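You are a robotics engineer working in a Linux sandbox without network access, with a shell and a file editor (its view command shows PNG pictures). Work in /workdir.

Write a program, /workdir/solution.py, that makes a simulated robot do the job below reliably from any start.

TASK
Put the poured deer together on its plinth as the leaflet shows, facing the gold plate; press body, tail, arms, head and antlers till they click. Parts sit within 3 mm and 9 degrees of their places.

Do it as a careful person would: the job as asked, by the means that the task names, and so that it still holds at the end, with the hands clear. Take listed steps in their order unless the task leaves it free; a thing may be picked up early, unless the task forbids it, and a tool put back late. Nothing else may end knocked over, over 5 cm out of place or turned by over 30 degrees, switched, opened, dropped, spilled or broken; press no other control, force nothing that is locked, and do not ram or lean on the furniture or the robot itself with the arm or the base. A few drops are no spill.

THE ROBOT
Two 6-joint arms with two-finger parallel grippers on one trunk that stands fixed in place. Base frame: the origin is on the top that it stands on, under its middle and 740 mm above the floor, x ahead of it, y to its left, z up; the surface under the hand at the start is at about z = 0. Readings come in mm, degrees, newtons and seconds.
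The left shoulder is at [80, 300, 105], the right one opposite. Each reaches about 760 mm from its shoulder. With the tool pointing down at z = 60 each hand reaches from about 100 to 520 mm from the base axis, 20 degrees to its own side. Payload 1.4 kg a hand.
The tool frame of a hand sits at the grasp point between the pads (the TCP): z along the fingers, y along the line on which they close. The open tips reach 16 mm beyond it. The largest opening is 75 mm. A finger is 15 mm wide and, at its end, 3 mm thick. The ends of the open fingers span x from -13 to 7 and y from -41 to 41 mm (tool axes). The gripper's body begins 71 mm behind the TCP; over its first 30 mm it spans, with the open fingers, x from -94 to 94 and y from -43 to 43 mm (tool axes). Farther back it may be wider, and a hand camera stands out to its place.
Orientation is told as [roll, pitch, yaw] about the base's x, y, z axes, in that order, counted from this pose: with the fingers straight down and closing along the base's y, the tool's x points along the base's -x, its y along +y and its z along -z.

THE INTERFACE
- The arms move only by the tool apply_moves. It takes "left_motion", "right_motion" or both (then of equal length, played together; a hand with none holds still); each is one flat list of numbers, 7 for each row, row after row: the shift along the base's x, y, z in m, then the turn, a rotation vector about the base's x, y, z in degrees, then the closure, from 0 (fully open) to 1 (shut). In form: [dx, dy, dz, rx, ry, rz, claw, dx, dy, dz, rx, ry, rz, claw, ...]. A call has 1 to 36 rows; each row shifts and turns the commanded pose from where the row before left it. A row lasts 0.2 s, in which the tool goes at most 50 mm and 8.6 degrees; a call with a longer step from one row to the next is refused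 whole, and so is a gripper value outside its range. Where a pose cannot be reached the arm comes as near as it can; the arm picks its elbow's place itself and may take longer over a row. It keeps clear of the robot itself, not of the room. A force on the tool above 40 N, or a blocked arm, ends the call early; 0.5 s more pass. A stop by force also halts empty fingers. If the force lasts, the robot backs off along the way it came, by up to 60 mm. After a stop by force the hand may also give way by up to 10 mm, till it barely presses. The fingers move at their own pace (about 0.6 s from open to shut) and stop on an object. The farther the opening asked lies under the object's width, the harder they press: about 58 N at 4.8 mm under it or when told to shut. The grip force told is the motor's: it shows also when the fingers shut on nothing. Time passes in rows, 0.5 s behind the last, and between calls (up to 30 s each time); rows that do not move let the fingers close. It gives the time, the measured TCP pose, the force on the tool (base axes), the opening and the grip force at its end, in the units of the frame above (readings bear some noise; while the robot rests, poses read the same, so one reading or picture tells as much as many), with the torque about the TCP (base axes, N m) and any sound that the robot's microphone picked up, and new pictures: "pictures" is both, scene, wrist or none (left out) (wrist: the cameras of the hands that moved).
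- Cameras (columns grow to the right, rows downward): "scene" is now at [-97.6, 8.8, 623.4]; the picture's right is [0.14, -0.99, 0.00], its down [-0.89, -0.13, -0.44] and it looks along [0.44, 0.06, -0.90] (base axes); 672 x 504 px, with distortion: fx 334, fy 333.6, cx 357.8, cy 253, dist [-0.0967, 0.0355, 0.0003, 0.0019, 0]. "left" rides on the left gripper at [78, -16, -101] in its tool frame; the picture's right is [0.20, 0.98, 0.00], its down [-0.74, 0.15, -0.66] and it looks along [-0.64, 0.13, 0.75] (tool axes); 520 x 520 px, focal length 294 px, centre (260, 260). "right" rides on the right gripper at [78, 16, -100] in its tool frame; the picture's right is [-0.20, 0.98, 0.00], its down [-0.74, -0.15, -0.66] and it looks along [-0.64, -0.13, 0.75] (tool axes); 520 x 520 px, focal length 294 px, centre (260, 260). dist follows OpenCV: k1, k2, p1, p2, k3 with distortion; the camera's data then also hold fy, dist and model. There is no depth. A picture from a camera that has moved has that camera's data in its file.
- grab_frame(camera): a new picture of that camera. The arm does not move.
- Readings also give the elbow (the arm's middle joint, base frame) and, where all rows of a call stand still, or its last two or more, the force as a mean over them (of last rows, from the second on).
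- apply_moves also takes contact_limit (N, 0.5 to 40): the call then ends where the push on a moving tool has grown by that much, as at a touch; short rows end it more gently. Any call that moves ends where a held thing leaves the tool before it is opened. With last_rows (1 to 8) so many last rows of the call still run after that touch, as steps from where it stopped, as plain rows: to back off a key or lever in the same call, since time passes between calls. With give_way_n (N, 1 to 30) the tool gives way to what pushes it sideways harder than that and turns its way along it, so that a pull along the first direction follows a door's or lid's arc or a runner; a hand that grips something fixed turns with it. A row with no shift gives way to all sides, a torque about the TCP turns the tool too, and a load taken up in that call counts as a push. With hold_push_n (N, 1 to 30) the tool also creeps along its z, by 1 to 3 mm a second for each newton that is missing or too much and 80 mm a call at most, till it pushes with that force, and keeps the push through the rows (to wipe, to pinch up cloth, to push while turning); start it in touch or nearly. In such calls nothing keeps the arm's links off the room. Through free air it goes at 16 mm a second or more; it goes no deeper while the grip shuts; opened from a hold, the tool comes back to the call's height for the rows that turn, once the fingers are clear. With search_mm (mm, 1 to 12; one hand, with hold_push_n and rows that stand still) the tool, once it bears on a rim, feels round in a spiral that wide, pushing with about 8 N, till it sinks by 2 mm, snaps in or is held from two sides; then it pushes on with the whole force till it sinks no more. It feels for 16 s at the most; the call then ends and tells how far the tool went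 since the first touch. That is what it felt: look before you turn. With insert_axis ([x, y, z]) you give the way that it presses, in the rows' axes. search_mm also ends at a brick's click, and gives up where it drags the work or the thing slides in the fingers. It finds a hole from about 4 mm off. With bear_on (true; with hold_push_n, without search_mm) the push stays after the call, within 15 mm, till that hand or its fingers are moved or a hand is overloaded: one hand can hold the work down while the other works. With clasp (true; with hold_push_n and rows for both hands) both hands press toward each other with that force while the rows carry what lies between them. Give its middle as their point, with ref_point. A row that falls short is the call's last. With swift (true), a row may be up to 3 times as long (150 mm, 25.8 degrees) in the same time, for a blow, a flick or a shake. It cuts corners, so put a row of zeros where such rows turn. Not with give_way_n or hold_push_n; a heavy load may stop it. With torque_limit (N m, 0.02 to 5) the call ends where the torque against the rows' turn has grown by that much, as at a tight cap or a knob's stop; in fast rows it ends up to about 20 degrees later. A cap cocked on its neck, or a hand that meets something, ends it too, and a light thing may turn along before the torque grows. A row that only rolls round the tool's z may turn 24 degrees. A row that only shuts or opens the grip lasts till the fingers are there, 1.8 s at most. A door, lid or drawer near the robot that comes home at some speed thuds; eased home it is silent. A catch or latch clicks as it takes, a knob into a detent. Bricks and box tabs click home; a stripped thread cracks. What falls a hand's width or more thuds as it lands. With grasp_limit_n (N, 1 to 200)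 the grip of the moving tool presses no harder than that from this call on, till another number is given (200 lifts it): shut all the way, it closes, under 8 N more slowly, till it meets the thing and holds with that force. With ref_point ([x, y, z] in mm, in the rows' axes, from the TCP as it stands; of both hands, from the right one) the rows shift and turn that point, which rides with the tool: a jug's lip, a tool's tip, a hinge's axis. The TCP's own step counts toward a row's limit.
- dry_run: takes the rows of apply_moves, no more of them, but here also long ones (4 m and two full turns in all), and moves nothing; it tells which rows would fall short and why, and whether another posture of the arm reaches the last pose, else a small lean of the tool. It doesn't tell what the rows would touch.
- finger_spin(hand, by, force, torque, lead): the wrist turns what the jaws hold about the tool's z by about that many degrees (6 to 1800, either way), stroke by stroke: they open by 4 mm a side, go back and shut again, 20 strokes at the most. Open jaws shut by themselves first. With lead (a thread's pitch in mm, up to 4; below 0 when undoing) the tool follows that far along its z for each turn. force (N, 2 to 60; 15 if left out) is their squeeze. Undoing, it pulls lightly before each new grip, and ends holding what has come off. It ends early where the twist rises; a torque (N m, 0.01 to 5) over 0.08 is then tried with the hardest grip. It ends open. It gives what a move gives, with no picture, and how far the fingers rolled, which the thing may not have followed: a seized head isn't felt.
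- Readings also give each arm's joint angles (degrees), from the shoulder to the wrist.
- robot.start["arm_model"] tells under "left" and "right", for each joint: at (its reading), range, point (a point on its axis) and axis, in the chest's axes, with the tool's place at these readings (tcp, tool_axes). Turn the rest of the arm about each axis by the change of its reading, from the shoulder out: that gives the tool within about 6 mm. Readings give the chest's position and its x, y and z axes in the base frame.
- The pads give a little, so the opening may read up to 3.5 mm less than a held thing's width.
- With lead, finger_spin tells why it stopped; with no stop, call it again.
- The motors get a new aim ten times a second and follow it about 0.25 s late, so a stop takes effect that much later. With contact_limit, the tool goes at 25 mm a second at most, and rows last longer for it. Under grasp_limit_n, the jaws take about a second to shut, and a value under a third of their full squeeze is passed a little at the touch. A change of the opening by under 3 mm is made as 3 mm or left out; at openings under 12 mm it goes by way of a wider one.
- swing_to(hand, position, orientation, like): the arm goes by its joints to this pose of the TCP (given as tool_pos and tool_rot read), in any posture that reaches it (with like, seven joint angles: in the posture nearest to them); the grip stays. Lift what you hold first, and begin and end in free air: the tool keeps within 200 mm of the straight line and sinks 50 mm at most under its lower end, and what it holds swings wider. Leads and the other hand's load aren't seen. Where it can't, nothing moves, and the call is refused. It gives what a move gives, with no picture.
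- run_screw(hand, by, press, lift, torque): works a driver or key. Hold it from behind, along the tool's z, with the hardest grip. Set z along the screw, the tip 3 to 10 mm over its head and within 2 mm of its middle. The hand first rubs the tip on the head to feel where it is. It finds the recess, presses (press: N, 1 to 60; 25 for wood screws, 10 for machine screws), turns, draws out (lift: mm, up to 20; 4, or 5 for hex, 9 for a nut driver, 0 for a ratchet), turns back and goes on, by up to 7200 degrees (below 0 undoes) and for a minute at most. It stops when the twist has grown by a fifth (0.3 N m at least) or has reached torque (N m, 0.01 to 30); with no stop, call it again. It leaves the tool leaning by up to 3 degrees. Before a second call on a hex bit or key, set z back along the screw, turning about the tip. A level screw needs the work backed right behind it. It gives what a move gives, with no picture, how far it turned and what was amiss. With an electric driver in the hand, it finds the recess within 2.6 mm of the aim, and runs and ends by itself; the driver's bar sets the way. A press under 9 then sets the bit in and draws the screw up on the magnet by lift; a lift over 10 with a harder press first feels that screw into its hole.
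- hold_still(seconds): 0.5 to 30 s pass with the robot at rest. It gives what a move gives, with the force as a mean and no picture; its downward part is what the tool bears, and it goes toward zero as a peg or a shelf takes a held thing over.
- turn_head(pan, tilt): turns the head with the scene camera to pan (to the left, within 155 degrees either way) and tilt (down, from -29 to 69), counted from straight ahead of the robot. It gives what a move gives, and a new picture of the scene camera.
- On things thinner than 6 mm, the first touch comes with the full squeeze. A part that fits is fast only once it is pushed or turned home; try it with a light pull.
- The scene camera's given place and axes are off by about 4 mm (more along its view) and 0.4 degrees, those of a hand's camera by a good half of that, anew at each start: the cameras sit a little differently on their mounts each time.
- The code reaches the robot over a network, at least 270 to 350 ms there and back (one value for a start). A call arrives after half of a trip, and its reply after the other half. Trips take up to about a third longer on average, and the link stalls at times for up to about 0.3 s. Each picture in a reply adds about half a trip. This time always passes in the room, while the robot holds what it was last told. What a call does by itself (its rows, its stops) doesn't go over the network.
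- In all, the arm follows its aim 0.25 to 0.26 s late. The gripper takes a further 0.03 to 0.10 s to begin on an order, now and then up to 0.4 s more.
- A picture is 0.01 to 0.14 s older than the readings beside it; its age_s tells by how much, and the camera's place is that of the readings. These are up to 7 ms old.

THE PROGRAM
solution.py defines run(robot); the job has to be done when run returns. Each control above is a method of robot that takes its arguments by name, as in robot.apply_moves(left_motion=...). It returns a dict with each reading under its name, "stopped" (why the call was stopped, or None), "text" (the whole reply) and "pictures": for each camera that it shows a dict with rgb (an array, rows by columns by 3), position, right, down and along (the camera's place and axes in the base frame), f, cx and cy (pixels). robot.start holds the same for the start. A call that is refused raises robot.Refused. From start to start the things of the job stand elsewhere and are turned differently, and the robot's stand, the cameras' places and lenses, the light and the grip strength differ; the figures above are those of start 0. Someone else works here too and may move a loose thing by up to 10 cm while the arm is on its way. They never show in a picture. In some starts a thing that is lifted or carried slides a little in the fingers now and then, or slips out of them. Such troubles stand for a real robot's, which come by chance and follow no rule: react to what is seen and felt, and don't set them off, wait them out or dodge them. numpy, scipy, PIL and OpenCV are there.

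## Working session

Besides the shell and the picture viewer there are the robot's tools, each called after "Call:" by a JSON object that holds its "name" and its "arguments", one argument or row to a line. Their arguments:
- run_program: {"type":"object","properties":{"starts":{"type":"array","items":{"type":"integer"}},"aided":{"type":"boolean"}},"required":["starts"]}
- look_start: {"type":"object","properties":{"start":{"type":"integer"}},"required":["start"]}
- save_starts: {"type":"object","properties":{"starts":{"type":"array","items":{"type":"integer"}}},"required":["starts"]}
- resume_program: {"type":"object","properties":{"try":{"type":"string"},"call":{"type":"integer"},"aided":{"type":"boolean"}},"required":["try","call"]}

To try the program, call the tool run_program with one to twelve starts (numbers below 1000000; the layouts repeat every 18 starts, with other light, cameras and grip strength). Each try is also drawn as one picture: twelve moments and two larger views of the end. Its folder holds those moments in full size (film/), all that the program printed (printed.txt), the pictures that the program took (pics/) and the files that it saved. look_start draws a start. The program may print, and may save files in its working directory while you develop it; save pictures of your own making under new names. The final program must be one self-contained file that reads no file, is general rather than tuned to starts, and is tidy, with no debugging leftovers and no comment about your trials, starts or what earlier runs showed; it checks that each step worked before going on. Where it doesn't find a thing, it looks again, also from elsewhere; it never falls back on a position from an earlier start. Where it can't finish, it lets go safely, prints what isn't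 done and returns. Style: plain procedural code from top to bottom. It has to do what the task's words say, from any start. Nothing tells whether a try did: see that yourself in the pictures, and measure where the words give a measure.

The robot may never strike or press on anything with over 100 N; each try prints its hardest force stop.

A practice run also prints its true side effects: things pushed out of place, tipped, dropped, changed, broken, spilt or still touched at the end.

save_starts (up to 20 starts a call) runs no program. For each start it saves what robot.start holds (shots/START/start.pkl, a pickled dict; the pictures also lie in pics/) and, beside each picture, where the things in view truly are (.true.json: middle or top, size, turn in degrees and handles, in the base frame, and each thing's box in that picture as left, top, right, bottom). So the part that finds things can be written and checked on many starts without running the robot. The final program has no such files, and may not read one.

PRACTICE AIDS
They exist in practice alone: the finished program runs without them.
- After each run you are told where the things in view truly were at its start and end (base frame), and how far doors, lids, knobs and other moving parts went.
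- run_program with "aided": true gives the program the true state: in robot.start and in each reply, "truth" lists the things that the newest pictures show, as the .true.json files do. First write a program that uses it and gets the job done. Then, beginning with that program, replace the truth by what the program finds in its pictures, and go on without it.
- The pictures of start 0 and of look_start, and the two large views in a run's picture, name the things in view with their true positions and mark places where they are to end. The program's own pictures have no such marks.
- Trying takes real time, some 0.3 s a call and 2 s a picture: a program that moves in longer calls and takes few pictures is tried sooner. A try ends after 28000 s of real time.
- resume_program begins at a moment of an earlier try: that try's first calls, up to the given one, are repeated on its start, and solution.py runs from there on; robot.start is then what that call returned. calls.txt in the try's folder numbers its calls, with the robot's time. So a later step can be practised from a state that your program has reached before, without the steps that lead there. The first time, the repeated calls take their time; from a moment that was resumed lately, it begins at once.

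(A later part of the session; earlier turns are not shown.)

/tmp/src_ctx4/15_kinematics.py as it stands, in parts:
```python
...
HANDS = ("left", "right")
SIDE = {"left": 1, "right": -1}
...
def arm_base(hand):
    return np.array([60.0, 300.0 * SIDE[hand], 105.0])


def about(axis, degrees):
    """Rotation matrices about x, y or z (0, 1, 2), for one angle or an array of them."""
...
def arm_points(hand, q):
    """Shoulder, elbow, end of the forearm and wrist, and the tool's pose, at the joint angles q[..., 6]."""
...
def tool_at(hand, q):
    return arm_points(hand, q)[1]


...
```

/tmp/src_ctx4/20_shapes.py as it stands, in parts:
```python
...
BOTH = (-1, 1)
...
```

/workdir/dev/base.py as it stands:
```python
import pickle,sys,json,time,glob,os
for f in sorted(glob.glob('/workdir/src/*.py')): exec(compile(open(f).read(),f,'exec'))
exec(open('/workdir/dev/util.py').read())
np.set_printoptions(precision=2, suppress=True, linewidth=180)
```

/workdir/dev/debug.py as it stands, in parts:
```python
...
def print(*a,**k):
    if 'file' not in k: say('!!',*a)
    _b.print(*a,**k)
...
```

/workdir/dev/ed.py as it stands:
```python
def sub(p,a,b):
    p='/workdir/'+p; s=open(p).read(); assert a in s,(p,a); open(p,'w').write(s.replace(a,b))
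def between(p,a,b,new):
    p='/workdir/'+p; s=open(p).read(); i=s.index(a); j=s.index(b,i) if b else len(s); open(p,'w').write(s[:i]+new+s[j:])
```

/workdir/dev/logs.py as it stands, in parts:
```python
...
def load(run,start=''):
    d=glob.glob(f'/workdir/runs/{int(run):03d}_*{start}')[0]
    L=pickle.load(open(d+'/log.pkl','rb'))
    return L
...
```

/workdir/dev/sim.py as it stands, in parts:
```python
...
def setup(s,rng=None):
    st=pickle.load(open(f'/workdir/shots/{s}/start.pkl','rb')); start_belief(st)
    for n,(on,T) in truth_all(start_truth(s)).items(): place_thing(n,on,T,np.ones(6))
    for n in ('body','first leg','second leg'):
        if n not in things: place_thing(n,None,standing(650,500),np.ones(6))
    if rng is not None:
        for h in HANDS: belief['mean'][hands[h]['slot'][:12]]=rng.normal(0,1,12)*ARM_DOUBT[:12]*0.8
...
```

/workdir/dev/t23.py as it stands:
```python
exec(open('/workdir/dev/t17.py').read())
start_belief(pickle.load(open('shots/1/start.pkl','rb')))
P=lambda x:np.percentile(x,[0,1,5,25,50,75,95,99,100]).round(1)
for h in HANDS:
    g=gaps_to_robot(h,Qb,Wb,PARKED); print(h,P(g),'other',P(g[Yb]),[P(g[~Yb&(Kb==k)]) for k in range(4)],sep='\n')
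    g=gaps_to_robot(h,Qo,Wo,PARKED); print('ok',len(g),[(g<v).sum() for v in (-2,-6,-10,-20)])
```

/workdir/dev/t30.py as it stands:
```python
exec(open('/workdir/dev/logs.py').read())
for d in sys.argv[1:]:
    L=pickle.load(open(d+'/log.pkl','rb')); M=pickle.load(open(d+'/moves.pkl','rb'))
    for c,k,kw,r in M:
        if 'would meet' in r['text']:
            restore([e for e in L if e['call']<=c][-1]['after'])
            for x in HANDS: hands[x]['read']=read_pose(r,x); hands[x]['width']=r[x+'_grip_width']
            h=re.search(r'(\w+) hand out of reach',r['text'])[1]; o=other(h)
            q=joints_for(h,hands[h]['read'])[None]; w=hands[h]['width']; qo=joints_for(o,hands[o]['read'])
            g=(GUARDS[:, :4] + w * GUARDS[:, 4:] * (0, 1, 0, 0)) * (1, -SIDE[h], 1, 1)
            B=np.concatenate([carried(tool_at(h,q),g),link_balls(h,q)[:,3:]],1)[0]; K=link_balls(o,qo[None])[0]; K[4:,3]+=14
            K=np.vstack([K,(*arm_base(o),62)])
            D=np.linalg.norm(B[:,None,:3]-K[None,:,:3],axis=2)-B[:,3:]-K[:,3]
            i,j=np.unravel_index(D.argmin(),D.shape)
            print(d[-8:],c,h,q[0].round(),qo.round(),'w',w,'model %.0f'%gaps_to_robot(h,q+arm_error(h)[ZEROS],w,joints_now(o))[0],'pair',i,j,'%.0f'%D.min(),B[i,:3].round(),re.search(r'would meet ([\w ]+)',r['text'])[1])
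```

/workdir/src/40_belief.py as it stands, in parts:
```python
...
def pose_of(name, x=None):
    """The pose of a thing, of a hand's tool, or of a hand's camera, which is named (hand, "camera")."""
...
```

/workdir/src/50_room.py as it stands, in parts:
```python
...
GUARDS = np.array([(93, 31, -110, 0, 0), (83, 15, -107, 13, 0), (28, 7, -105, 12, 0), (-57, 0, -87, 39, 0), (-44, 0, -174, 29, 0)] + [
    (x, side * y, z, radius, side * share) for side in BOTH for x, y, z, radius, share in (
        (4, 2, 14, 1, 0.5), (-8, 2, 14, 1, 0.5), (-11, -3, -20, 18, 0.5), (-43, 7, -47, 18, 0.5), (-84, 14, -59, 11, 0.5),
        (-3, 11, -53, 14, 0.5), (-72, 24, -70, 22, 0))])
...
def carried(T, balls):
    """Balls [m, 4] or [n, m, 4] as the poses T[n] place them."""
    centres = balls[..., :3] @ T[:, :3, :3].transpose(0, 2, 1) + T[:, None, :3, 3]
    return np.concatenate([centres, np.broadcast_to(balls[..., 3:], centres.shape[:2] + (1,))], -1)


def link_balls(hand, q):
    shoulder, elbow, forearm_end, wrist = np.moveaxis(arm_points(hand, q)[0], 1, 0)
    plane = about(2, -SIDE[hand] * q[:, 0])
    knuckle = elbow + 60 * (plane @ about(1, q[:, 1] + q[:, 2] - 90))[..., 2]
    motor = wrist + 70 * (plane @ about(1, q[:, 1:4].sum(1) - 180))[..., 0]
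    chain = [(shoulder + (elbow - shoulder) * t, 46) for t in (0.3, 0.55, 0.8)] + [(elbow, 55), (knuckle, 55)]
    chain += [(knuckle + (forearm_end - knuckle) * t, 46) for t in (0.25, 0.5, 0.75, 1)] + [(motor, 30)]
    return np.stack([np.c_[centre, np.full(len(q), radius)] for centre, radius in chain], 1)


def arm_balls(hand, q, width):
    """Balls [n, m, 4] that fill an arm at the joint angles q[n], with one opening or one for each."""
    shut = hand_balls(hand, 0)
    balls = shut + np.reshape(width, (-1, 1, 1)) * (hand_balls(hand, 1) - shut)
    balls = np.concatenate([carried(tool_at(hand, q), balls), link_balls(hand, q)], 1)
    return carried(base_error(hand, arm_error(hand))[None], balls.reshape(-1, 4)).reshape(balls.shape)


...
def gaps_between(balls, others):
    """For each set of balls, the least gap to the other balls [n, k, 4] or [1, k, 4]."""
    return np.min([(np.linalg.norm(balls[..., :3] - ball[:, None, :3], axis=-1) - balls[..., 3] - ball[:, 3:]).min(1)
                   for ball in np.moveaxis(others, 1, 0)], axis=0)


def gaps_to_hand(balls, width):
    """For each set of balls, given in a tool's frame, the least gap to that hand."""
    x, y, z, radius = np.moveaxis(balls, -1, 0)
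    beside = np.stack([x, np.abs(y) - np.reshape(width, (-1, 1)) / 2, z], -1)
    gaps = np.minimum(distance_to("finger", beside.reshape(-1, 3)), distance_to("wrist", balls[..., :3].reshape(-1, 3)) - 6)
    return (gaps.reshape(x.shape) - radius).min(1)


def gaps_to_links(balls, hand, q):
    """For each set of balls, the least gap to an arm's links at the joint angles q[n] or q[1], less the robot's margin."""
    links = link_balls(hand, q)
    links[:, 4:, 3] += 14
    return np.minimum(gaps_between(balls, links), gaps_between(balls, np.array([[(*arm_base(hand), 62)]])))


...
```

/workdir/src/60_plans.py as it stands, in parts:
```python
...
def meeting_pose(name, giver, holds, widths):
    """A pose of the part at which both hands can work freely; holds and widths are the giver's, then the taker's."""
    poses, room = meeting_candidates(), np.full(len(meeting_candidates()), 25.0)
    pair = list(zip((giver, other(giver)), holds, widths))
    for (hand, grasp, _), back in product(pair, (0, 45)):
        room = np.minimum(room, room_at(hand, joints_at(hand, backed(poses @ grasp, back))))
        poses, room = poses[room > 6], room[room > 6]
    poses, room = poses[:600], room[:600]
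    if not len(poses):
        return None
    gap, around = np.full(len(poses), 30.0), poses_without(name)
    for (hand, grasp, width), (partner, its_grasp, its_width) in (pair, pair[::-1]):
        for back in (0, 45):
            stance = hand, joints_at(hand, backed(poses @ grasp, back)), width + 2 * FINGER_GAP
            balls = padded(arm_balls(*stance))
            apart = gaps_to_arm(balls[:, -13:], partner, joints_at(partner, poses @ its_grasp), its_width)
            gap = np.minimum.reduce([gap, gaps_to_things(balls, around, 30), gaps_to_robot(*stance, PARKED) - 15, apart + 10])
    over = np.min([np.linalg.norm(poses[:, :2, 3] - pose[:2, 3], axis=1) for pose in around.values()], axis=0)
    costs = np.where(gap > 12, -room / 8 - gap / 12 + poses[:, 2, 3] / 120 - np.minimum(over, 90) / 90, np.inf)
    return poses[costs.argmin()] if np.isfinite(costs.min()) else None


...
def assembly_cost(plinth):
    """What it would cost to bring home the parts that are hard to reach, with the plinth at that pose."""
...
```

Call:
{"name": "run_program", "arguments": {
  "starts": [0,1,2,3]
}}

```text
start 0: the program ran to its end; ended at 552 s after 1369 calls; force stops 0; side effects: none; picture: runs/035_start0/film.png
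truly, at the start (base frame, mm): figure plinth middle [196.0, 44.0, 32.0], turned -109.0 degrees; deer leg middle [153.0, 228.0, 18.0], turned 179.0 degrees; deer leg middle [285.0, 173.0, 18.0], turned 28.0 degrees; bell collar middle [494.0, -184.0, 6.0], turned 89.0 degrees; deer body middle [345.0, 87.0, 37.0], turned -157.0 degrees; deer head middle [310.0, 409.0, 23.0], turned -176.0 degrees; deer tail middle [348.0, -90.0, 51.0], turned -91.0 degrees; deer arm middle [168.0, -120.0, 10.0], turned -53.0 degrees; antler middle [337.0, -48.0, 61.0], turned 179.0 degrees; deer arm middle [391.0, -327.0, 10.0], turned 111.0 degrees; antler middle [336.0, -174.0, 61.0], turned -1.0 degrees; deer leaflet middle [577.0, 189.0, 133.0], turned -79.0 degrees; figure parts rack middle [344.0, -90.0, 22.0], turned -91.0 degrees
truly, at the end (base frame, mm): figure plinth middle [196.0, 44.0, 32.0], turned -109.0 degrees; deer leg middle [153.0, 228.0, 18.0], turned 179.0 degrees; deer leg middle [285.0, 173.0, 18.0], turned 28.0 degrees; bell collar middle [494.0, -184.0, 6.0], turned 89.0 degrees; deer body middle [345.0, 87.0, 37.0], turned -157.0 degrees; deer head middle [310.0, 409.0, 23.0], turned -176.0 degrees; deer tail middle [348.0, -90.0, 51.0], turned -91.0 degrees; deer arm middle [168.0, -120.0, 10.0], turned -53.0 degrees; antler middle [337.0, -48.0, 61.0], turned 179.0 degrees; deer arm middle [391.0, -327.0, 10.0], turned 111.0 degrees; antler middle [336.0, -174.0, 61.0], turned -1.0 degrees; figure parts rack middle [344.0, -90.0, 22.0], turned -91.0 degrees; deer leaflet middle [577.0, 189.0, 133.0], turned -79.0 degrees

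start 1: the program ran to its end; ended at 532 s after 1371 calls; force stops 0; side effects: none; picture: runs/035_start1/film.png
truly, at the start (base frame, mm): figure plinth middle [414.0, 221.0, 32.0], turned 7.0 degrees; deer leg middle [156.0, -31.0, 18.0], turned -61.0 degrees; deer leg middle [309.0, 7.0, 18.0], turned 111.0 degrees; bell collar middle [272.0, -104.0, 6.0], turned -22.0 degrees; deer body middle [475.0, 28.0, 37.0], turned -121.0 degrees; deer head middle [172.0, 211.0, 23.0], turned -2.0 degrees; deer tail middle [415.0, -143.0, 51.0], turned -87.0 degrees; deer arm middle [251.0, -257.0, 10.0], turned 139.0 degrees; antler middle [402.0, -102.0, 61.0], turned -177.0 degrees; deer arm middle [312.0, -178.0, 10.0], turned -42.0 degrees; antler middle [408.0, -227.0, 61.0], turned 3.0 degrees; figure parts rack middle [411.0, -143.0, 22.0], turned -87.0 degrees; deer leaflet middle [654.0, 61.0, 133.0], turned -95.0 degrees
truly, at the end (base frame, mm): figure plinth middle [414.0, 221.0, 32.0], turned 7.0 degrees; deer leg middle [156.0, -31.0, 18.0], turned -61.0 degrees; deer leg middle [309.0, 7.0, 18.0], turned 111.0 degrees; bell collar middle [272.0, -104.0, 6.0], turned -22.0 degrees; deer body middle [475.0, 28.0, 37.0], turned -121.0 degrees; deer head middle [172.0, 211.0, 23.0], turned -2.0 degrees; deer tail middle [415.0, -143.0, 51.0], turned -87.0 degrees; deer arm middle [251.0, -257.0, 10.0], turned 139.0 degrees; antler middle [402.0, -102.0, 61.0], turned -177.0 degrees; deer arm middle [312.0, -178.0, 10.0], turned -42.0 degrees; antler middle [408.0, -227.0, 61.0], turned 3.0 degrees; figure parts rack middle [411.0, -143.0, 22.0], turned -87.0 degrees; deer leaflet middle [654.0, 61.0, 133.0], turned -95.0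 degrees

start 2: the program ran to its end; ended at 513 s after 1368 calls; force stops 0; side effects: none; picture: runs/035_start2/film.png
truly, at the start (base frame, mm): figure plinth middle [202.0, 221.0, 32.0], turned -161.0 degrees; deer leg middle [286.0, -54.0, 18.0], turned -26.0 degrees; deer leg middle [273.0, 14.0, 18.0], turned -159.0 degrees; bell collar middle [409.0, -58.0, 6.0], turned -35.0 degrees; deer body middle [523.0, 247.0, 37.0], turned 31.0 degrees; deer head middle [199.0, 87.0, 23.0], turned -84.0 degrees; deer tail middle [389.0, -264.0, 51.0], turned -99.0 degrees; deer arm middle [216.0, -110.0, 10.0], turned -93.0 degrees; antler middle [384.0, -221.0, 61.0], turned 171.0 degrees; deer arm middle [221.0, -222.0, 10.0], turned 144.0 degrees; antler middle [365.0, -346.0, 61.0], turned -9.0 degrees; figure parts rack middle [385.0, -264.0, 22.0], turned -99.0 degrees; deer leaflet middle [624.0, -83.0, 133.0], turned -99.0 degrees
truly, at the end (base frame, mm): figure plinth middle [202.0, 221.0, 32.0], turned -161.0 degrees; deer leg middle [286.0, -54.0, 18.0], turned -26.0 degrees; deer leg middle [273.0, 14.0, 18.0], turned -159.0 degrees; bell collar middle [409.0, -58.0, 6.0], turned -35.0 degrees; deer body middle [523.0, 247.0, 37.0], turned 31.0 degrees; deer head middle [199.0, 87.0, 23.0], turned -84.0 degrees; deer tail middle [389.0, -264.0, 51.0], turned -99.0 degrees; deer arm middle [216.0, -110.0, 10.0], turned -93.0 degrees; antler middle [384.0, -221.0, 61.0], turned 171.0 degrees; deer arm middle [221.0, -222.0, 10.0], turned 144.0 degrees; antler middle [365.0, -346.0, 61.0], turned -9.0 degrees; deer leaflet middle [624.0, -83.0, 133.0], turned -99.0 degrees; figure parts rack middle [385.0, -264.0,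 22.0], turned -99.0 degrees

start 3: the program ran to its end; ended at 507 s after 1367 calls; force stops 0; side effects: none; picture: runs/035_start3/film.png
truly, at the start (base frame, mm): figure plinth middle [180.0, 83.0, 32.0], turned 2.0 degrees; deer leg middle [489.0, -57.0, 18.0], turned -172.0 degrees; deer leg middle [396.0, -70.0, 18.0], turned -150.0 degrees; bell collar middle [383.0, -1.0, 6.0], turned -35.0 degrees; deer body middle [510.0, 242.0, 37.0], turned 109.0 degrees; deer head middle [311.0, 356.0, 23.0], turned 159.0 degrees; deer tail middle [292.0, -172.0, 51.0], turned -96.0 degrees; deer arm middle [465.0, -321.0, 10.0], turned 153.0 degrees; antler middle [286.0, -129.0, 61.0], turned 174.0 degrees; deer arm middle [245.0, -178.0, 10.0], turned -50.0 degrees; antler middle [272.0, -254.0, 61.0], turned -6.0 degrees; figure parts rack middle [289.0, -171.0, 22.0], turned -96.0 degrees; deer leaflet middle [666.0, -35.0, 133.0], turned -91.0 degrees
truly, at the end (base frame, mm): figure plinth middle [180.0, 83.0, 32.0], turned 2.0 degrees; deer leg middle [489.0, -57.0, 18.0], turned -172.0 degrees; deer leg middle [396.0, -70.0, 18.0], turned -150.0 degrees; bell collar middle [383.0, -1.0, 6.0], turned -35.0 degrees; deer body middle [510.0, 242.0, 37.0], turned 109.0 degrees; deer head middle [311.0, 356.0, 23.0], turned 159.0 degrees; deer tail middle [292.0, -172.0, 51.0], turned -96.0 degrees; deer arm middle [465.0, -321.0, 10.0], turned 153.0 degrees; antler middle [286.0, -129.0, 61.0], turned 174.0 degrees; deer arm middle [245.0, -178.0, 10.0], turned -50.0 degrees; antler middle [272.0, -254.0, 61.0], turned -6.0 degrees; figure parts rack middle [289.0, -171.0, 22.0], turned -96.0 degrees; deer leaflet middle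 [666.0, -35.0, 133.0], turned -91.0 degrees
```

```bash
cd /workdir; export OMP_NUM_THREADS=1 OPENBLAS_NUM_THREADS=1; cat > dev/t32.py <<'E'
exec(open('/workdir/dev/logs.py').read())
import collections
Qb,Wb,Ob,Qo,Wo,Oo=[],[],[],[],[],[]; cnt=collections.Counter()
for f in sorted(glob.glob('/workdir/runs/035*/probe.pkl')):
    for h,w,qo,Q,t in pickle.load(open(f,'rb')):
        m=re.search(r'\(row (\d+): ([^;]*); short by ([\d.]+)',t)
        if m:
            n,why,s=int(m[1])-1,m[2],float(m[3]); cnt[why[-14:],n>7]+=1
            if n<=7 or 'other' not in why: continue
            T=tool_at('right',Q); d=np.r_[0,np.cumsum(np.linalg.norm(np.diff(T[:,:3,3],axis=0),axis=1))]; at=d[n]-s+0.3
            if at<d[6]: continue
            Qb.append([np.interp(at,d,Q[:,j]) for j in range(6)]); Wb.append(w); Ob.append(qo)
        elif 'every row' in t: Qo.append(Q[-1]); Wo.append(w); Oo.append(qo); cnt['ok']+=1
Qb,Wb,Ob,Qo,Wo,Oo=map(np.array,(Qb,Wb,Ob,Qo,Wo,Oo))
def mover(Q,W):
    g=GUARDS[:,:4]+W[:,None,None]*GUARDS[:,4:]*(0,1,0,0)
    return np.concatenate([carried(tool_at('right',Q),g),link_balls('right',Q)[:,3:]],1)
if __name__=='__main__':
    print(cnt)
    B=mover(Qb,Wb); K=link_balls('left',Ob); K[:,4:,3]+=14
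    gl=gaps_to_links(B,'left',Ob); gh=gaps_to_hand(carried(np.linalg.inv(tool_at('left',Ob)),B),75)
    P=lambda x:np.percentile(x,[0,5,25,50,75,95,100]).round(0)
    print(len(gl),P(np.minimum(gl,gh)))
    D=np.linalg.norm(B[:,:,None,:3]-K[:,None,:,:3],axis=-1)-B[:,:,None,3]-K[:,None,:,3]
    ij=np.array(np.unravel_index(D.reshape(len(D),-1).argmin(1),D.shape[1:])).T
    link=gl<gh
    print('hand nearest',(~link).sum(),P(gh[~link]))
    for p,c in collections.Counter(map(tuple,ij[link].tolist())).most_common(24):
        m=link&(ij==p).all(1); print(p,c,P(gl[m]))
    B=mover(Qo,Wo); gl=gaps_to_links(B,'left',Oo); print('ok',len(gl),P(gl))
E
python dev/t32.py; grep -v '~' runs/035_start0/out.txt | tail
```

```text
Counter({(' the other arm', True): 4129, 'ok': 1090, ("e robot's body", True): 191, ("e robot's body", False): 10})
4129 [-30. -11.  -5.  -0.   5.  19.  32.]
hand nearest 674 [-30. -16.  -8.  -4.  -1.   2.  20.]
(1, 0) 195 [-18.  -8.  -4.   2.   6.  10.  15.]
(25, 1) 155 [-13.  -9.  -5.  -3.   0.   8.  13.]
(12, 0) 132 [-19.  -9.  -7.  -3.   2.   5.   9.]
(16, 0) 123 [-21. -10.  -5.   0.   3.   7.  10.]
(17, 0) 116 [-21.  -9.  -0.   3.   5.   9.  11.]
(0, 0) 104 [-18. -12.  -4.  -0.   3.   7.  12.]
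(25, 0) 102 [-13.  -9.  -5.  -1.   3.  11.  14.]
(25, 4) 93 [-22.  -8.   2.  14.  20.  27.  30.]
(1, 1) 91 [-12.  -9.  -5.  -3.   0.   7.  14.]
(25, 2) 89 [-4. -1.  4.  6.  8. 10. 12.]
(9, 0) 88 [-14. -10.  -6.  -3.   2.   6.   9.]
(12, 1) 86 [-9. -8. -7. -5. -2.  2. 12.]
(18, 0) 81 [-13. -10.  -5.  -1.   2.   5.  11.]
(13, 0) 79 [-21. -11.  -8.  -5.  -1.   4.   8.]
(25, 3) 77 [-0.  3.  9. 11. 13. 21. 28.]
(3, 0) 69 [-13.  -8.  -3.   2.   6.   9.  11.]
(16, 1) 65 [-20. -11.  -7.  -5.  -2.   2.  12.]
(14, 0) 56 [-20. -14.  -6.  -0.   4.   9.  14.]
(16, 4) 55 [-22. -17.  -3.   9.  16.  23.  28.]
(15, 0) 50 [-17. -11.  -3.   0.   2.   6.   7.]
(4, 0) 47 [-12.  -8.  -3.   0.   5.  11.  14.]
(6, 0) 46 [-14. -10.  -9.  -4.  -2.   2.   4.]
(12, 4) 42 [-13. -10.   7.  17.  22.  28.  30.]
(25, 5) 42 [-14.  -5.  10.  16.  19.  25.  26.]
ok 1090 [-24. -17.  -9.  63. 104. 144. 187.]
[0] 334 left 14.8 [-55. -25.  99.  60.  90.  -0.]
[0] 339 left 29.6 [ -9. -30.  92.  19. 109. -79.]
[0] 347 left 59.7 [-60.   0.  79.  80.  91.  -0.]
[0] 334 left 15.2 [ 10. -10.  90.  49.  70.  40.]
```

```bash
cd /workdir; export OMP_NUM_THREADS=1 OPENBLAS_NUM_THREADS=1; cat > dev/t33.py <<'E'
exec(open('/workdir/dev/t32.py').read().split("if __name__")[0])
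from scipy.optimize import least_squares
def frames(h,q):
    P,T=arm_points(h,q); plane=about(2,-SIDE[h]*q[:,0])
    def F(R,o):
        M=np.tile(np.eye(4),(len(q),1,1)); M[:,:3,:3]=R; M[:,:3,3]=o; return M
    return {'tool':T,'link':F(plane@about(1,q[:,1]+q[:,2]+q[:,3]-180),P[:,3]),'fore':F(plane@about(1,q[:,1]+q[:,2]),P[:,1]),'upper':F(plane@about(1,q[:,1]),P[:,0])}
B=mover(Qb,Wb); gl=gaps_to_links(B,'left',Ob); gh=gaps_to_hand(carried(np.linalg.inv(tool_at('left',Ob)),B),75)
m=(gh>gl+25); B=B[m]; O=Ob[m]; gl=gl[m]; print(m.sum())
F=frames('left',O); K=link_balls('left',O); K[:,4:,3]+=14
Bf=carried(np.linalg.inv(F['fore']),B); Bu=carried(np.linalg.inv(F['upper']),B)
Kf=carried(np.linalg.inv(F['fore']),K)[0]; Ku=carried(np.linalg.inv(F['upper']),K)[0]; print(Ku[:4],Kf[3:9])
rest=np.minimum(gaps_between(B,K[:,9:]),gaps_between(B,np.array([[(*arm_base('left'),62)]])))
def model(p,nu):
    b=p[:-3].reshape(-1,4); extra=np.zeros(B.shape[1]); extra[25]=p[-3]; extra[24]=p[-2]; extra[19:24]=p[-1]
    du=np.linalg.norm(Bu[:,:,None,:3]-b[:nu,:3],axis=-1)-Bu[:,:,None,3]-b[:nu,3]
    df=np.linalg.norm(Bf[:,:,None,:3]-b[nu:,:3],axis=-1)-Bf[:,:,None,3]-b[nu:,3]
    return np.minimum((np.concatenate([du,df],2)-extra[:,None]).min((1,2)),rest)
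P=lambda x:np.percentile(x,[0,1,5,25,50,75,95,99,100]).round(0)
p0=np.r_[Ku[:3].ravel(),Kf[3:9].ravel(),0,0,0]; print(P(model(p0,3)))
r=least_squares(lambda p:np.r_[model(p,3),0.03*(p-p0)],p0,loss='soft_l1',f_scale=4,max_nfev=25); print(P(model(r.x,3))); print(r.x[:-3].reshape(-1,4).round(),r.x[-3:])
E
time python dev/t33.py
```

```text
3296
[[  0.   -0.   79.2  46. ]
 [ -0.   -0.  145.2  46. ]
 [  0.   -0.  211.2  46. ]
 [  0.   -0.  264.   55. ]] [[  0.     0.     0.    55.  ]
 [-60.     0.     0.    69.  ]
 [-59.95  -0.    61.2   60.  ]
 [-59.91   0.   122.4   60.  ]
 [-59.86   0.   183.6   60.  ]
 [-59.81   0.   244.8   60.  ]]
[-22. -16. -10.  -5.   1.   7.  20.  26.  32.]
[-21. -13.  -6.  -2.   0.   2.   7.  10.  14.]
[[ -0.   3.  68.  44.]
 [ -1.   3. 135.  43.]
 [ -1.  -1. 213.  49.]
 [  3. -19.  -2.  45.]
 [-49. -39.  25.  50.]
 [-60.   8.  32.  58.]
 [-62.  -5. 113.  38.]
 [-63.  15. 184.  53.]
 [-58.   4. 245.  57.]] [1.77 1.2  0.  ]
real	0m39.979s
user	0m30.407s
sys	0m9.479s
```

```bash
cd /workdir; export OMP_NUM_THREADS=1 OPENBLAS_NUM_THREADS=1; for s in 0 1 2 3; do grep -v '~' runs/035_start$s/out.txt | tail -1; done; cat > dev/t34.py <<'E'
exec(open('/workdir/dev/t33.py').read().split("def model")[0].replace("Qb,Wb,Ob,Qo","Qb,Wb,Ob,Qo"))
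P=lambda x:np.percentile(x,[0,1,5,25,50,75,95,99,100]).round(0)
H=[]
for f in sorted(glob.glob('/workdir/runs/035*/probe.pkl')):
    for h,w,qo,Q,t in pickle.load(open(f,'rb')):
        mm=re.search(r'\(row (\d+): ([^;]*); short by ([\d.]+)',t)
        if mm:
            n,why,s=int(mm[1])-1,mm[2],float(mm[3])
            if n<=7 or 'other' not in why: continue
            T=tool_at('right',Q); d=np.r_[0,np.cumsum(np.linalg.norm(np.diff(T[:,:3,3],axis=0),axis=1))]
            if d[n]-s+0.3>=d[6]: H.append(h)
H=np.array(H)[m]
# contact points in the forearm's frame: the surface point of the nearest mover's ball
D=np.linalg.norm(B[:,:,None,:3]-K[:,None,:,:3],axis=-1)-B[:,:,None,3]-K[:,None,:,3]
i,j=np.unravel_index(D.reshape(len(D),-1).argmin(1),D.shape[1:]); n=np.arange(len(i))
for h in HANDS:
    for k in range(10):
        s=(H==h)&(j==k)
        if s.sum()>5:
            c=(Bu if k<3 else Bf)[n,i][s]; print(h,k,s.sum(),P(gl[s]),'y',np.percentile(c[:,1],[5,50,95]).round())
for y,x,z,r in product((25,35),(-50,),(15,25),(50,55,60)):
    g=np.minimum(gl,gaps_between(Bf,np.array([[(x,y,z,r),(x,-y,z,r)]]))); print(x,y,z,r,P(g),P(g[j>=2]))
E
python dev/t34.py
```

```text
[0] 334 left 15.2 [ 10. -10.  90.  49.  70.  40.]
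[0] 336 right 60.4 [ 10. -10.  90.  50.  70.  40.]
[0] 330 right 29.6 [ 10. -10.  90.  49.  70.  40.]
[0] 333 left 29.6 [ 10. -10.  89.  49.  69.  40.]
3296
[[  0.   -0.   79.2  46. ]
 [ -0.   -0.  145.2  46. ]
 [  0.   -0.  211.2  46. ]
 [  0.   -0.  264.   55. ]] [[  0.     0.     0.    55.  ]
 [-60.     0.     0.    69.  ]
 [-59.95  -0.    61.2   60.  ]
 [-59.91   0.   122.4   60.  ]
 [-59.86   0.   183.6   60.  ]
 [-59.81   0.   244.8   60.  ]]
left 0 676 [-21. -16.  -9.  -5.  -0.   4.   9.  12.  15.] y [-86. -42.  12.]
left 1 363 [-16. -11.  -9.  -6.  -4.  -1.   7.  12.  14.] y [-81. -44.   3.]
left 2 163 [-4. -1.  0.  2.  4.  6. 12. 15. 21.] y [-82. -56. -28.]
left 3 146 [-8. -4.  2.  7.  9. 12. 20. 27. 28.] y [-97. -72. -40.]
left 4 231 [-17. -15.  -8.   5.  13.  20.  27.  29.  31.] y [-118.  -89.  -49.]
left 5 53 [-16. -15. -14.   0.  12.  20.  25.  29.  32.] y [-109.  -77.  -33.]
left 6 22 [-21. -21. -20. -18.  -7.   4.  20.  21.  22.] y [-95. -53. -30.]
right 0 677 [-21. -16. -11.  -6.  -1.   3.   9.  11.  14.] y [-83. -41.  17.]
right 1 329 [-20. -12. -10.  -7.  -4.  -2.   3.  11.  23.] y [-77. -43.  12.]
right 2 164 [-4. -2. -1.  2.  4.  6. 10. 17. 20.] y [-83. -52. -23.]
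right 3 150 [-4. -3.  0.  5.  8. 10. 17. 24. 25.] y [-95. -66. -34.]
right 4 212 [-22. -20. -10.   2.  11.  20.  26.  29.  30.] y [-116.  -84.  -39.]
right 5 84 [-17. -17. -12.  -0.  10.  18.  25.  28.  29.] y [-107.  -68.  -24.]
right 6 14 [-22. -22. -21.  -9.  -1.   9.  17.  19.  19.] y [-82. -52. -28.]
right 7 6 [-19. -19. -18. -14.  -9.  -8.  -6.  -6.  -6.] y [-63. -35. -11.]
-50 25 15 50 [-22. -16. -10.  -5.   1.   6.  14.  18.  23.] [-22. -18.  -9.   3.   7.  11.  17.  19.  23.]
-50 25 15 55 [-22. -16. -10.  -5.   1.   6.  11.  14.  19.] [-22. -18.  -9.   2.   5.   9.  13.  15.  19.]
-50 25 15 60 [-22. -16. -10.  -5.   0.   4.   9.  12.  17.] [-22. -18. -10.  -1.   3.   6.  10.  12.  17.]
-50 25 25 50 [-22. -16. -10.  -5.   1.   7.  14.  17.  23.] [-22. -18.  -9.   3.   7.  12.  15.  18.  23.]
-50 25 25 55 [-22. -16. -10.  -5.   1.   6.  10.  13.  18.] [-22. -18.  -9.   2.   6.   8.  12.  14.  18.]
-50 25 25 60 [-22. -16. -10.  -5.   0.   4.   9.  12.  14.] [-22. -18.  -9.   0.   3.   6.  10.  12.  14.]
-50 35 15 50 [-22. -16. -10.  -5.   0.   5.   9.  12.  17.] [-22. -18.  -9.   1.   4.   7.  11.  14.  17.]
-50 35 15 55 [-22. -16. -10.  -5.  -1.   3.   9.  11.  14.] [-22. -18. -10.  -3.   1.   5.   9.  12.  14.]
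-50 35 15 60 [-22. -17. -12.  -7.  -2.   2.   8.  11.  14.] [-22. -19. -14.  -8.  -2.   3.   8.  10.  14.]
-50 35 25 50 [-22. -16. -10.  -5.   1.   4.   9.  12.  15.] [-22. -18.  -9.   1.   4.   6.  10.  13.  15.]
-50 35 25 55 [-22. -16. -10.  -5.  -1.   3.   9.  12.  14.] [-22. -18.  -9.  -2.   1.   4.  10.  12.  14.]
-50 35 25 60 [-22. -17. -11.  -7.  -3.   2.   8.  11.  14.] [-22. -18. -11.  -7.  -4.   4.   9.  11.  13.]
```

```bash
cd /workdir; export OMP_NUM_THREADS=1 OPENBLAS_NUM_THREADS=1; cp -r src /tmp/src_ctx5; python - <<'E'
exec(open('/workdir/dev/ed.py').read())
between('src/50_room.py','def link_balls(hand, q):','def arm_balls(','''def link_balls(hand, q):
    shoulder, elbow, forearm_end, wrist = np.moveaxis(arm_points(hand, q)[0], 1, 0)
    plane = about(2, -SIDE[hand] * q[:, 0])
    forearm = plane @ about(1, q[:, 1] + q[:, 2])
    knuckle, motor = elbow - 60 * forearm[..., 0], wrist + 70 * (plane @ about(1, q[:, 1:4].sum(1) - 180))[..., 0]
    chain = [(shoulder + (elbow - shoulder) * t, radius) for t, radius in ((0.3, 48), (0.55, 46), (0.8, 52), (1, 55))]
    chain += [(knuckle, 55)] + [(elbow + forearm @ (-50, 35 * side, 22), 45) for side in BOTH]
    chain += [(knuckle + (forearm_end - knuckle) * t, 46) for t in (0.25, 0.5, 0.75, 1)] + [(motor, 31)]
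    return np.stack([np.c_[centre, np.full(len(q), radius)] for centre, radius in chain], 1)


''')
sub('src/60_plans.py','balls[:, -13:]','balls[:, -15:]')
E
grep -n "link_balls\|-13:\|-10\]\|-10:" src/*.py; grep -n -A22 "^def link_balls" src/50_room.py; grep -n -B2 -A8 "^def hand_balls" src/*.py; python dev/t30.py runs/034_start128 runs/031_start112 | cut -c1-130; python dev/t23.py
```

```text
src/30_vision.py:158:            fitness[rows] = np.maximum(fitness[rows], 0.6 * grey_inside[:, 2:-10])
src/50_room.py:45:def link_balls(hand, q):
src/50_room.py:60:    balls = np.concatenate([carried(tool_at(hand, q), balls), link_balls(hand, q)], 1)
src/50_room.py:94:    links = link_balls(hand, q)
src/50_room.py:111:    balls = np.concatenate([carried(T, guards), carried(T, load), link_balls(hand, q)[:, 3:]], 1)
45:def link_balls(hand, q):
46-    shoulder, elbow, forearm_end, wrist = np.moveaxis(arm_points(hand, q)[0], 1, 0)
47-    plane = about(2, -SIDE[hand] * q[:, 0])
48-    forearm = plane @ about(1, q[:, 1] + q[:, 2])
49-    knuckle, motor = elbow - 60 * forearm[..., 0], wrist + 70 * (plane @ about(1, q[:, 1:4].sum(1) - 180))[..., 0]
50-    chain = [(shoulder + (elbow - shoulder) * t, radius) for t, radius in ((0.3, 48), (0.55, 46), (0.8, 52), (1, 55))]
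51-    chain += [(knuckle, 55)] + [(elbow + forearm @ (-50, 35 * side, 22), 45) for side in BOTH]
52-    chain += [(knuckle + (forearm_end - knuckle) * t, 46) for t in (0.25, 0.5, 0.75, 1)] + [(motor, 31)]
53-    return np.stack([np.c_[centre, np.full(len(q), radius)] for centre, radius in chain], 1)
54-
55-
56-def arm_balls(hand, q, width):
57-    """Balls [n, m, 4] that fill an arm at the joint angles q[n], with one opening or one for each."""
58-    shut = hand_balls(hand, 0)
59-    balls = shut + np.reshape(width, (-1, 1, 1)) * (hand_balls(hand, 1) - shut)
60-    balls = np.concatenate([carried(tool_at(hand, q), balls), link_balls(hand, q)], 1)
61-    return carried(base_error(hand, arm_error(hand))[None], balls.reshape(-1, 4)).reshape(balls.shape)
62-
63-
64-def gaps_to_things(balls, poses, far=25.0):
65-    """For each set of balls, the least gap to the table, the booth's walls and the things at poses; far at most."""
66-    centres, radii = balls[..., :3].reshape(-1, 3), balls[..., 3].ravel()
67-    gaps = np.minimum(np.minimum.reduce([centres[:, 2], BOOTH[0] - centres[:, 0], BOOTH[1] - np.abs(centres[:, 1])]) - radii, far)
src/20_shapes.py-164-
src/20_shapes.py-165-
src/20_shapes.py:166:def hand_balls(hand, width):
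src/20_shapes.py-167-    """Balls (x, y, z, radius) that fill the gripper and its camera, in the tool's frame."""
src/20_shapes.py-168-    fingers = [(FINGER_BALLS + (0, width / 2, 0, 0)) * (1, side, 1, 1) for side in BOTH]
src/20_shapes.py-169-    palm = [(x, y, -70, 16) for x in (-82, -56, -30, -5) for y in (-33, -11, 11, 33)]
src/20_shapes.py-170-    camera = [(x, -SIDE[hand] * (x + 44) / 7.6, x / 5 - 126, radius) for x, radius in ((12, 9), (32, 9), (52, 9), (83, 18))]
src/20_shapes.py-171-    return np.vstack([*fingers, palm, camera, [(-44, 0, z, 42) for z in (-105, -135, -166)]])
start128 268 right [ 83.  36.  42.  70. 110.  34.] [-54. -24.  99.  60.  92.   1.] w 18.3 model -4 pair 27 5 -5 [124. 194. 406.] t
start128 469 right [ 83.  33.  52.  54. 115.  28.] [-55. -25. 100.  60.  91.   0.] w 50.8 model -6 pair 27 5 -6 [124. 198. 402.] t
start128 620 right [ 85.  23.  59.  56. 117.  34.] [-55. -24. 100.  60.  91.   0.] w 21.1 model -4 pair 27 5 -4 [ 99. 158. 431.] t
start128 635 right [ 85.  23.  60.  56. 117.  34.] [-56. -25. 101.  59.  91.   0.] w 20.6 model -4 pair 27 5 -4 [101. 158. 429.] t
start128 649 right [ 85.  24.  58.  57. 116.  34.] [-56. -25. 100.  60.  91.  -0.] w 21.3 model -4 pair 27 5 -5 [104. 162. 430.] t
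start128 650 right [ 85.  24.  58.  57. 116.  34.] [-56. -25. 100.  60.  91.  -0.] w 21.3 model -5 pair 27 5 -5 [103. 162. 430.] t
start128 663 right [ 85.  24.  58.  57. 117.  34.] [-55. -25. 100.  60.  91.   1.] w 20.6 model -5 pair 27 5 -5 [100. 160. 431.] t
start128 677 right [ 85.  25.  56.  58. 117.  34.] [-55. -25. 100.  60.  91.   1.] w 21.0 model -5 pair 27 5 -5 [102. 163. 432.] t
start128 735 right [ 82.  40.  34.  78. 110.  34.] [-56. -25. 100.  60.  90.  -0.] w 21.1 model -5 pair 27 5 -6 [126. 200. 402.] t
start128 876 right [ 83.  35.  40.  72. 111.  34.] [-56. -25. 101.  60.  90.  -0.] w 20.9 model -6 pair 27 5 -7 [120. 190. 417.] t
start128 944 right [ 83.  40.  33.  78. 110.  34.] [-56. -25. 100.  60.  91.   0.] w 21.0 model -5 pair 27 5 -6 [124. 199. 405.] t
start128 948 right [ 83.  40.  33.  78. 110.  34.] [-56. -25. 100.  60.  91.   0.] w 21.0 model -5 pair 27 5 -6 [124. 200. 404.] t
start112 455 right [ 85.  30.  81.  48. 104.  73.] [-55. -25. 100.  60.  89.  -2.] w 60.4 model 4 pair 27 2 22 [104. 190. 261.] th
start112 474 right [  87.   32.   80.   54.   85. -104.] [-54. -26. 100.  60.  90.  -1.] w 61.0 model 2 pair 27 1 13 [ 89. 194. 24
start112 494 right [80. 34. 74. 53. 93. 69.] [-55. -25.  99.  60.  90.  -1.] w 61.2 model 4 pair 17 12 32 [ 99. 202. 130.] the rob
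start112 515 right [  82.   35.   75.   59.   75. -109.] [-56. -25. 100.  59.  89.  -2.] w 59.6 model 3 pair 8 12 28 [ 83. 196. 12
start112 532 right [70. 57. 46. 75. 65. 57.] [-56. -25. 100.  60.  90.  -2.] w 59.6 model 3 pair 17 12 40 [138. 214.  98.] the rob
start112 534 right [70. 57. 46. 75. 65. 57.] [-56. -25. 100.  60.  90.  -2.] w 59.6 model 3 pair 17 12 40 [138. 214.  98.] the rob
start112 554 right [ 89.  24.  88.  38. 133.  73.] [-54. -25. 100.  60.  90.  -1.] w 59.6 model 4 pair 27 2 3 [ 70. 174. 288.] the
start112 557 right [ 89.  24.  87.  38. 133.  74.] [-54. -25. 100.  60.  91.  -1.] w 59.6 model 4 pair 27 2 3 [ 69. 173. 290.] the
start112 560 right [ 89.  23.  87.  38. 133.  73.] [-54. -25. 100.  60.  91.  -1.] w 59.6 model 4 pair 27 2 4 [ 70. 173. 290.] the
start112 563 right [ 89.  23.  87.  38. 133.  74.] [-54. -25. 100.  60.  91.  -1.] w 59.6 model 4 pair 27 2 3 [ 70. 173. 291.] the
start112 566 right [ 89.  23.  87.  38. 133.  73.] [-54. -25. 100.  60.  90.  -1.] w 59.6 model 4 pair 27 2 4 [ 70. 173. 291.] the
start112 569 right [ 89.  23.  87.  38. 133.  73.] [-54. -25. 100.  60.  90.  -1.] w 59.6 model 4 pair 27 2 4 [ 70. 173. 291.] the
left
[-29.  -13.2  -7.5  -2.7  -0.5   1.5   4.5   7.2  16.8]
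other
[-29.  -20.7 -13.4  -6.6  -2.4   1.2   5.3   8.4  14.6]
[array([-15.9,  -8.9,  -5.8,  -2.3,  -0.4,   1.6,   4.5,   6.2,   8.1]), array([-16.6,  -9. ,  -5.8,  -2. ,  -0.2,   1.6,   4.2,   6.6,  10.9]), array([-12.1,  -9.4,  -6. ,  -3.7,  -1.7,   0.2,   3.3,   6.5,  16.8]), array([-17.5,  -9.7,  -5.3,  -2.2,  -0.2,   1.8,   4.6,   7. ,  11.9])]
ok 23862 [np.int64(450), np.int64(165), np.int64(57), np.int64(4)]
right
[-29.  -13.2  -7.5  -2.7  -0.5   1.5   4.5   7.2  16.8]
other
[-29.  -20.7 -13.4  -6.6  -2.4   1.2   5.3   8.4  14.6]
[array([-15.9,  -8.9,  -5.8,  -2.3,  -0.4,   1.6,   4.5,   6.2,   8.1]), array([-16.6,  -9. ,  -5.8,  -2. ,  -0.2,   1.6,   4.2,   6.6,  10.9]), array([-12.1,  -9.4,  -6. ,  -3.7,  -1.7,   0.2,   3.3,   6.5,  16.8]), array([-17.5,  -9.7,  -5.3,  -2.2,  -0.2,   1.8,   4.6,   7. ,  11.9])]
ok 23862 [np.int64(450), np.int64(165), np.int64(57), np.int64(4)]
```

```bash
cd /workdir; export OMP_NUM_THREADS=1 OPENBLAS_NUM_THREADS=1; cat > dev/t35.py <<'E'
exec(open('/workdir/dev/sim.py').read().split("if __name__")[0])
C=[(-55,-25,100,60,90,0),(-8,-30,92,20,110,-80),(-60,0,80,80,90,0),(-25,-25,85,30,120,-60),(-75,5,65,80,90,0),(0,-60,50,0,90,0)]
for s in map(int,sys.argv[1:]):
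    setup(s); p=pose_of('plinth'); out=[]
    if p[0,3]>300 or abs(p[1,3])<90: continue
    for c in C:
        PARKED=np.array(c,float); out.append(round(float(assembly_cost(p))))
    print(s,p[:2,3].round(),out,flush=True)
E
(python dev/t35.py 0 1 2 3 4 5 6 7 8 > /tmp/a.txt &) ; time python dev/t35.py 9 10 11 12 13 14 15 16 17; sleep 20; cat /tmp/a.txt; python - <<'E'
exec(open('/workdir/dev/sim.py').read().split("if __name__")[0])
for s in range(18): setup(s); print(s,pose_of('plinth')[:2,3].round(),end='; ')
E
```

```text
11 [210. 224.] [31, 22, 22, 22, 22, 22]
2 [202. 221.] [48, 43, 40, 48, 37, 25]
7 [236. 231.] [15, 15, 15, 15, 15, 15]
0 [196.  44.]; 1 [414. 221.]; 2 [202. 221.]; 3 [180.  83.]; 4 [297.  70.]; 5 [302. 137.]; 6 [225. -42.]; 7 [236. 231.]; 8 [371. 162.]; 9 [ 437. -113.]; 10 [204.  52.]; 11 [210. 224.]; 12 [156. -13.]; 13 [403. 187.]; 14 [377.  95.]; 15 [349. -62.]; 16 [394.  94.]; 17 [429. 180.]; 
real	0m12.140s
user	0m11.835s
sys	0m0.096s
```

```bash
cd /workdir; export OMP_NUM_THREADS=1 OPENBLAS_NUM_THREADS=1; sed "s/^if __name__=='__main__':/PARKED=np.array(eval(os.environ['PK']),float)\nif 1:/" dev/sim.py > /tmp/simp.py; (for pk in "(-55,-25,100,60,90,0)" "(-8,-30,92,20,110,-80)"; do echo $pk; PK=$pk python /tmp/simp.py 1 2 11; done > /tmp/a.txt &) ; for pk in "(-75,5,65,80,90,0)" "(-60,0,80,80,90,0)"; do echo $pk; PK=$pk python /tmp/simp.py 1 2 11; done; sleep 20; cat /tmp/a.txt
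```

```text
(-75,5,65,80,90,0)
2 18->8 [ 38.   0. -22.] 20s file (0)L0>1|sele (0)L0>0|bo (2)L14>14|ta (10)R0>r1 (2)R29>28|orar (10)R7>L>8|grar (10)R16>84^ pL0(3)|co (5)L14>14|he (5)L0>t1 (0)L9>11|goan (15)R9>r9 (6)L50>50^ pL19(1)|blan (18)R50[44s]>L>t21 (8)R5>L>21 143
11 22->12 [ 27. -27. -22.] 14s file (0)L0>1|sele (0)L0>1|bo (1)L14>14|ta (5)L14>14^ pL0(0)|orar (12)L20>R>39|grar (12)R8>L>0|co (8)R0>t0 (2)L7>7|he (0)L15>14|goan (4)R50>51|blan (15)L70>R>61^ pL29(2) 70
(-60,0,80,80,90,0)
2 18->8 [ 38.   0. -22.] 17s file (0)L0>1|sele (0)L0>0|bo (2)L14>14|ta (10)R0>r1 (2)R29>28|orar (10)R7>L>8|grar (10)R16>84^ pL0(3)|co (5)L14>14|he (5)L0>t1 (0)L9>11|goan (15)R9>r9 (6)L50>50^ pL19(1)|blan (18)R50[32s]>L>t21 (8)R5>L>21 112
11 23->12 [ 27. -27. -22.] 11s file (0)L0>1|sele (0)L0>1|bo (1)L14>14|ta (5)L14>14^ pL0(0)|orar (12)L20>R>39|grar (12)R8>L>0|co (8)R0>t0 (2)L7>7|he (0)L15>14|goan (4)R50>51|blan (15)L70>R>61^ pL29(2) 52
(-55,-25,100,60,90,0)
2 18->8 [ 38.   0. -22.] 20s file (0)L0>1|sele (0)L0>0|bo (2)L14>14|ta (10)R0>r1 (2)R29>28|orar (10)R7>L>8|grar (10)R16>84^ pL0(3)|co (5)L14>14|he (5)L0>t1 (0)L9>11|goan (15)R9>r9 (6)L50>50^ pL19(1)|blan (18)R50[48s]>L>t21 (8)R5>L>21 144
11 31->15 [ 38.   0. -22.] 15s file (0)L0>1|sele (0)L0>1|bo (1)L14>14|ta (5)L14>14^ pL0(0)|orar (15)L16>R>39|grar (12)R14>L>0|co (8)R0>t0 (2)L7>7|he (0)L15>14|goan (7)L29>31^ pL29(9)|blan (16)R70>L>46^ pL29(1) 91
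(-8,-30,92,20,110,-80)
2 18->8 [ 38.   0. -22.] 18s file (0)L0>1|sele (0)L0>0|bo (2)L14>14|ta (10)R0>r1 (2)R29>28|orar (10)R7>L>8|grar (10)R16>84^ pL0(3)|co (5)L14>14|he (5)L0>t1 (0)L9>11|goan (15)R9>r9 (6)L50>50^ pL19(1)|blan (18)R50[31s]>L>t21 (8)R5>L>21 103
11 22->12 [ 27. -27. -22.] 10s file (0)L0>1|sele (0)L0>1|bo (1)L14>14|ta (5)L14>14^ pL0(0)|orar (12)L20>R>39|grar (12)R8>L>0|co (8)R0>t0 (2)L7>7|he (0)L15>14|goan (4)R50>51|blan (15)L70>R>61^ pL29(2) 54
```

```bash
cd /workdir; grep -n "plinth\|plan \|!!" runs/034_start128/out.txt | cut -c1-170 | head -70
```

```text
2:[3] seek plinth
5:[9] link {('left', 'plinth'): np.float64(0.87), ('right', 'plinth'): np.float64(0.87)}
24:[25] seek plinth
38:[55] grip plinth [ 0.1 -0.1 -0.9  0.1  0.1  0. ] 39.9 39.5
48:[70] left plinth on None 
49:[71] plan first leg left to plinth 0.3 pad [ 0. -0. 23.] tilt 0 0 3s
55:[84] plan first leg left to plinth 0.0 pad [ 0.  0. 22.] tilt 0 0 2s
64:[103] left first leg on plinth [ -0.2  -0.1   0.4   0.5  -0.3 105.4]
65:[104] plan second leg left to plinth 1.0 pad [ 0.  0. 23.] tilt 0 0 3s
71:[117] plan second leg left to plinth 0.8 pad [-0. -0. 23.] tilt 0 0 2s
80:[134] left second leg on plinth [  0.7  -0.2  -0.3  -0.6  -0.5 135.3]
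81:[135] plan body left to plinth 7.2 pad [-0. -1. 52.] tilt 0 0 2s
86:[145] plan body left to plinth 0.6 pad [-0. -1. 51.] tilt 0 0 0s
99:[161] left body on plinth [ 0.  -0.3 -0.2 -0.3  0.   0.2]
100:[162] plan tail right to body 6.3 pad [ 2.  4. 14.] tilt 20 22 0s
105:[175] plan tail right to body 4.1 pad [ 2.  4. 14.] tilt 21 22 0s
119:[191] plan tail left to PRESS 0.2 pad [-0.  4. 14.] tilt 1  0s
130:[208] plan orange arm left to right 9.9 pad [ 21.   3. -17.] tilt 13  3s
136:[223] plan orange arm left to right 8.4 pad [ 22.   0. -17.] tilt 13  2s
138:[226] !! orange arm: the orange arm has slipped out of the left hand
149:[242] plan orange arm left to right 14.2 pad [ 22.   3. -18.] tilt 19  21s
154:[253] plan orange arm left to right 10.8 pad [ 22.   3. -17.] tilt 20  7s
160:[266] plan orange arm right to body 2.4 pad [8. 0. 7.] tilt 65 30 0s
162:[269] !! orange arm: the right arm can't go on
165:[277] plan orange arm right to body 6.5 pad [ 8. -0.  7.] tilt 45 30 0s
183:[307] plan green arm right to left 12.0 pad [ 22.  -3. -18.] tilt 20  1s
189:[319] plan green arm right to left 10.1 pad [ 22.  -3. -18.] tilt 20  1s
195:[336] plan green arm left to body 4.0 pad [ 5. -0.  8.] tilt 53 0 0s
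210:[356] plan collar left to body 4.1 pad [-1. -1. 10.] tilt 14 14 2s
215:[366] plan collar left to body 2.4 pad [-0. -0. 10.] tilt 14 15 1s
217:[369] !! collar: the collar has slipped out of the left hand
265:[398] plan collar right to body 7.5 pad [ 3. -4.  8.] tilt 32 74 2s
271:[414] plan collar right to body 6.5 pad [ 4. -4.  6.] tilt 32 73 2s
289:[448] plan head right to body 3.7 pad [-1. -5. 15.] tilt 40 39 0s
297:[466] plan head right to body 3.4 pad [-0. -4. 15.] tilt 39 43 0s
302:[470] !! head: the right arm can't go on
307:[477] plan head right to body 7.3 pad [ 1. -4. 14.] tilt 45 42 1s
335:[502] plan head right to PRESS 3.9 pad [-1. -5. 15.] tilt 33  0s
349:[527] plan gold antler right to head 5.4 pad [ 2. -0. 14.] tilt 39 39 0s
356:[542] plan gold antler right to head 3.7 pad [ 1. -0. 15.] tilt 39 39 0s
359:[545] !! gold antler: the gold antler has slipped out of the right hand
378:[570] plan gold antler left to right 15.7 pad [-0.  3.  7.] tilt 10  5s
384:[584] plan gold antler left to right 14.1 pad [0. 2. 7.] tilt 10  4s
396:[599] plan gold antler right to head 6.3 pad [ 9.  0. 31.] tilt 48 81 0s
409:[617] plan gold antler right to PRESS 12.6 pad [ 2. -0. 14.] tilt 40  0s
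411:[621] !! gold antler: the right arm can't go on
414:[632] plan gold antler right to PRESS 16.5 pad [ 2. -0. 14.] tilt 41  0s
416:[636] !! gold antler: the right arm can't go on
419:[646] plan gold antler right to PRESS 20.5 pad [ 2. -0. 14.] tilt 41  0s
422:[650] !! gold antler: the right arm can't go on
425:[660] plan gold antler right to PRESS 24.2 pad [ 2. -0. 14.] tilt 41  0s
427:[664] !! gold antler: the right arm can't go on
430:[674] plan gold antler right to PRESS 28.4 pad [ 2. -0. 14.] tilt 41  0s
432:[678] !! gold antler: the right arm can't go on
435:[688] plan gold antler right to PRESS 29.9 pad [ 3. -0. 30.] tilt 91  0s
445:[707] !! gold antler: the gold antler does not click
448:[717] plan gold antler right to PRESS 29.3 pad [ 2. -0. 10.] tilt 31  0s
460:[736] !! gold antler: the right arm can't go on
463:[747] plan gold antler right to PRESS 32.3 pad [ 2. -0. 10.] tilt 32  0s
476:[769] !! gold antler: the gold antler does not click
479:[779] plan gold antler right to PRESS 34.5 pad [ 3. -0. 30.] tilt 92  0s
489:[801] !! gold antler: the gold antler does not click
492:[811] plan gold antler right to PRESS 35.6 pad [ 2. -0. 10.] tilt 32  0s
505:[833] !! gold antler: the gold antler does not click
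508:[843] plan gold antler right to PRESS 37.8 pad [ 3. -0. 30.] tilt 93  0s
518:[863] !! gold antler: the gold antler does not click
521:[873] plan gold antler right to PRESS 38.9 pad [ 2. -0. 10.] tilt 33  0s
523:[877] !! gold antler: the right arm can't go on
526:[887] plan gold antler right to PRESS 42.7 pad [ 6.  0. 18.] tilt 83  0s
536:[907] !! gold antler: the gold antler does not click
```

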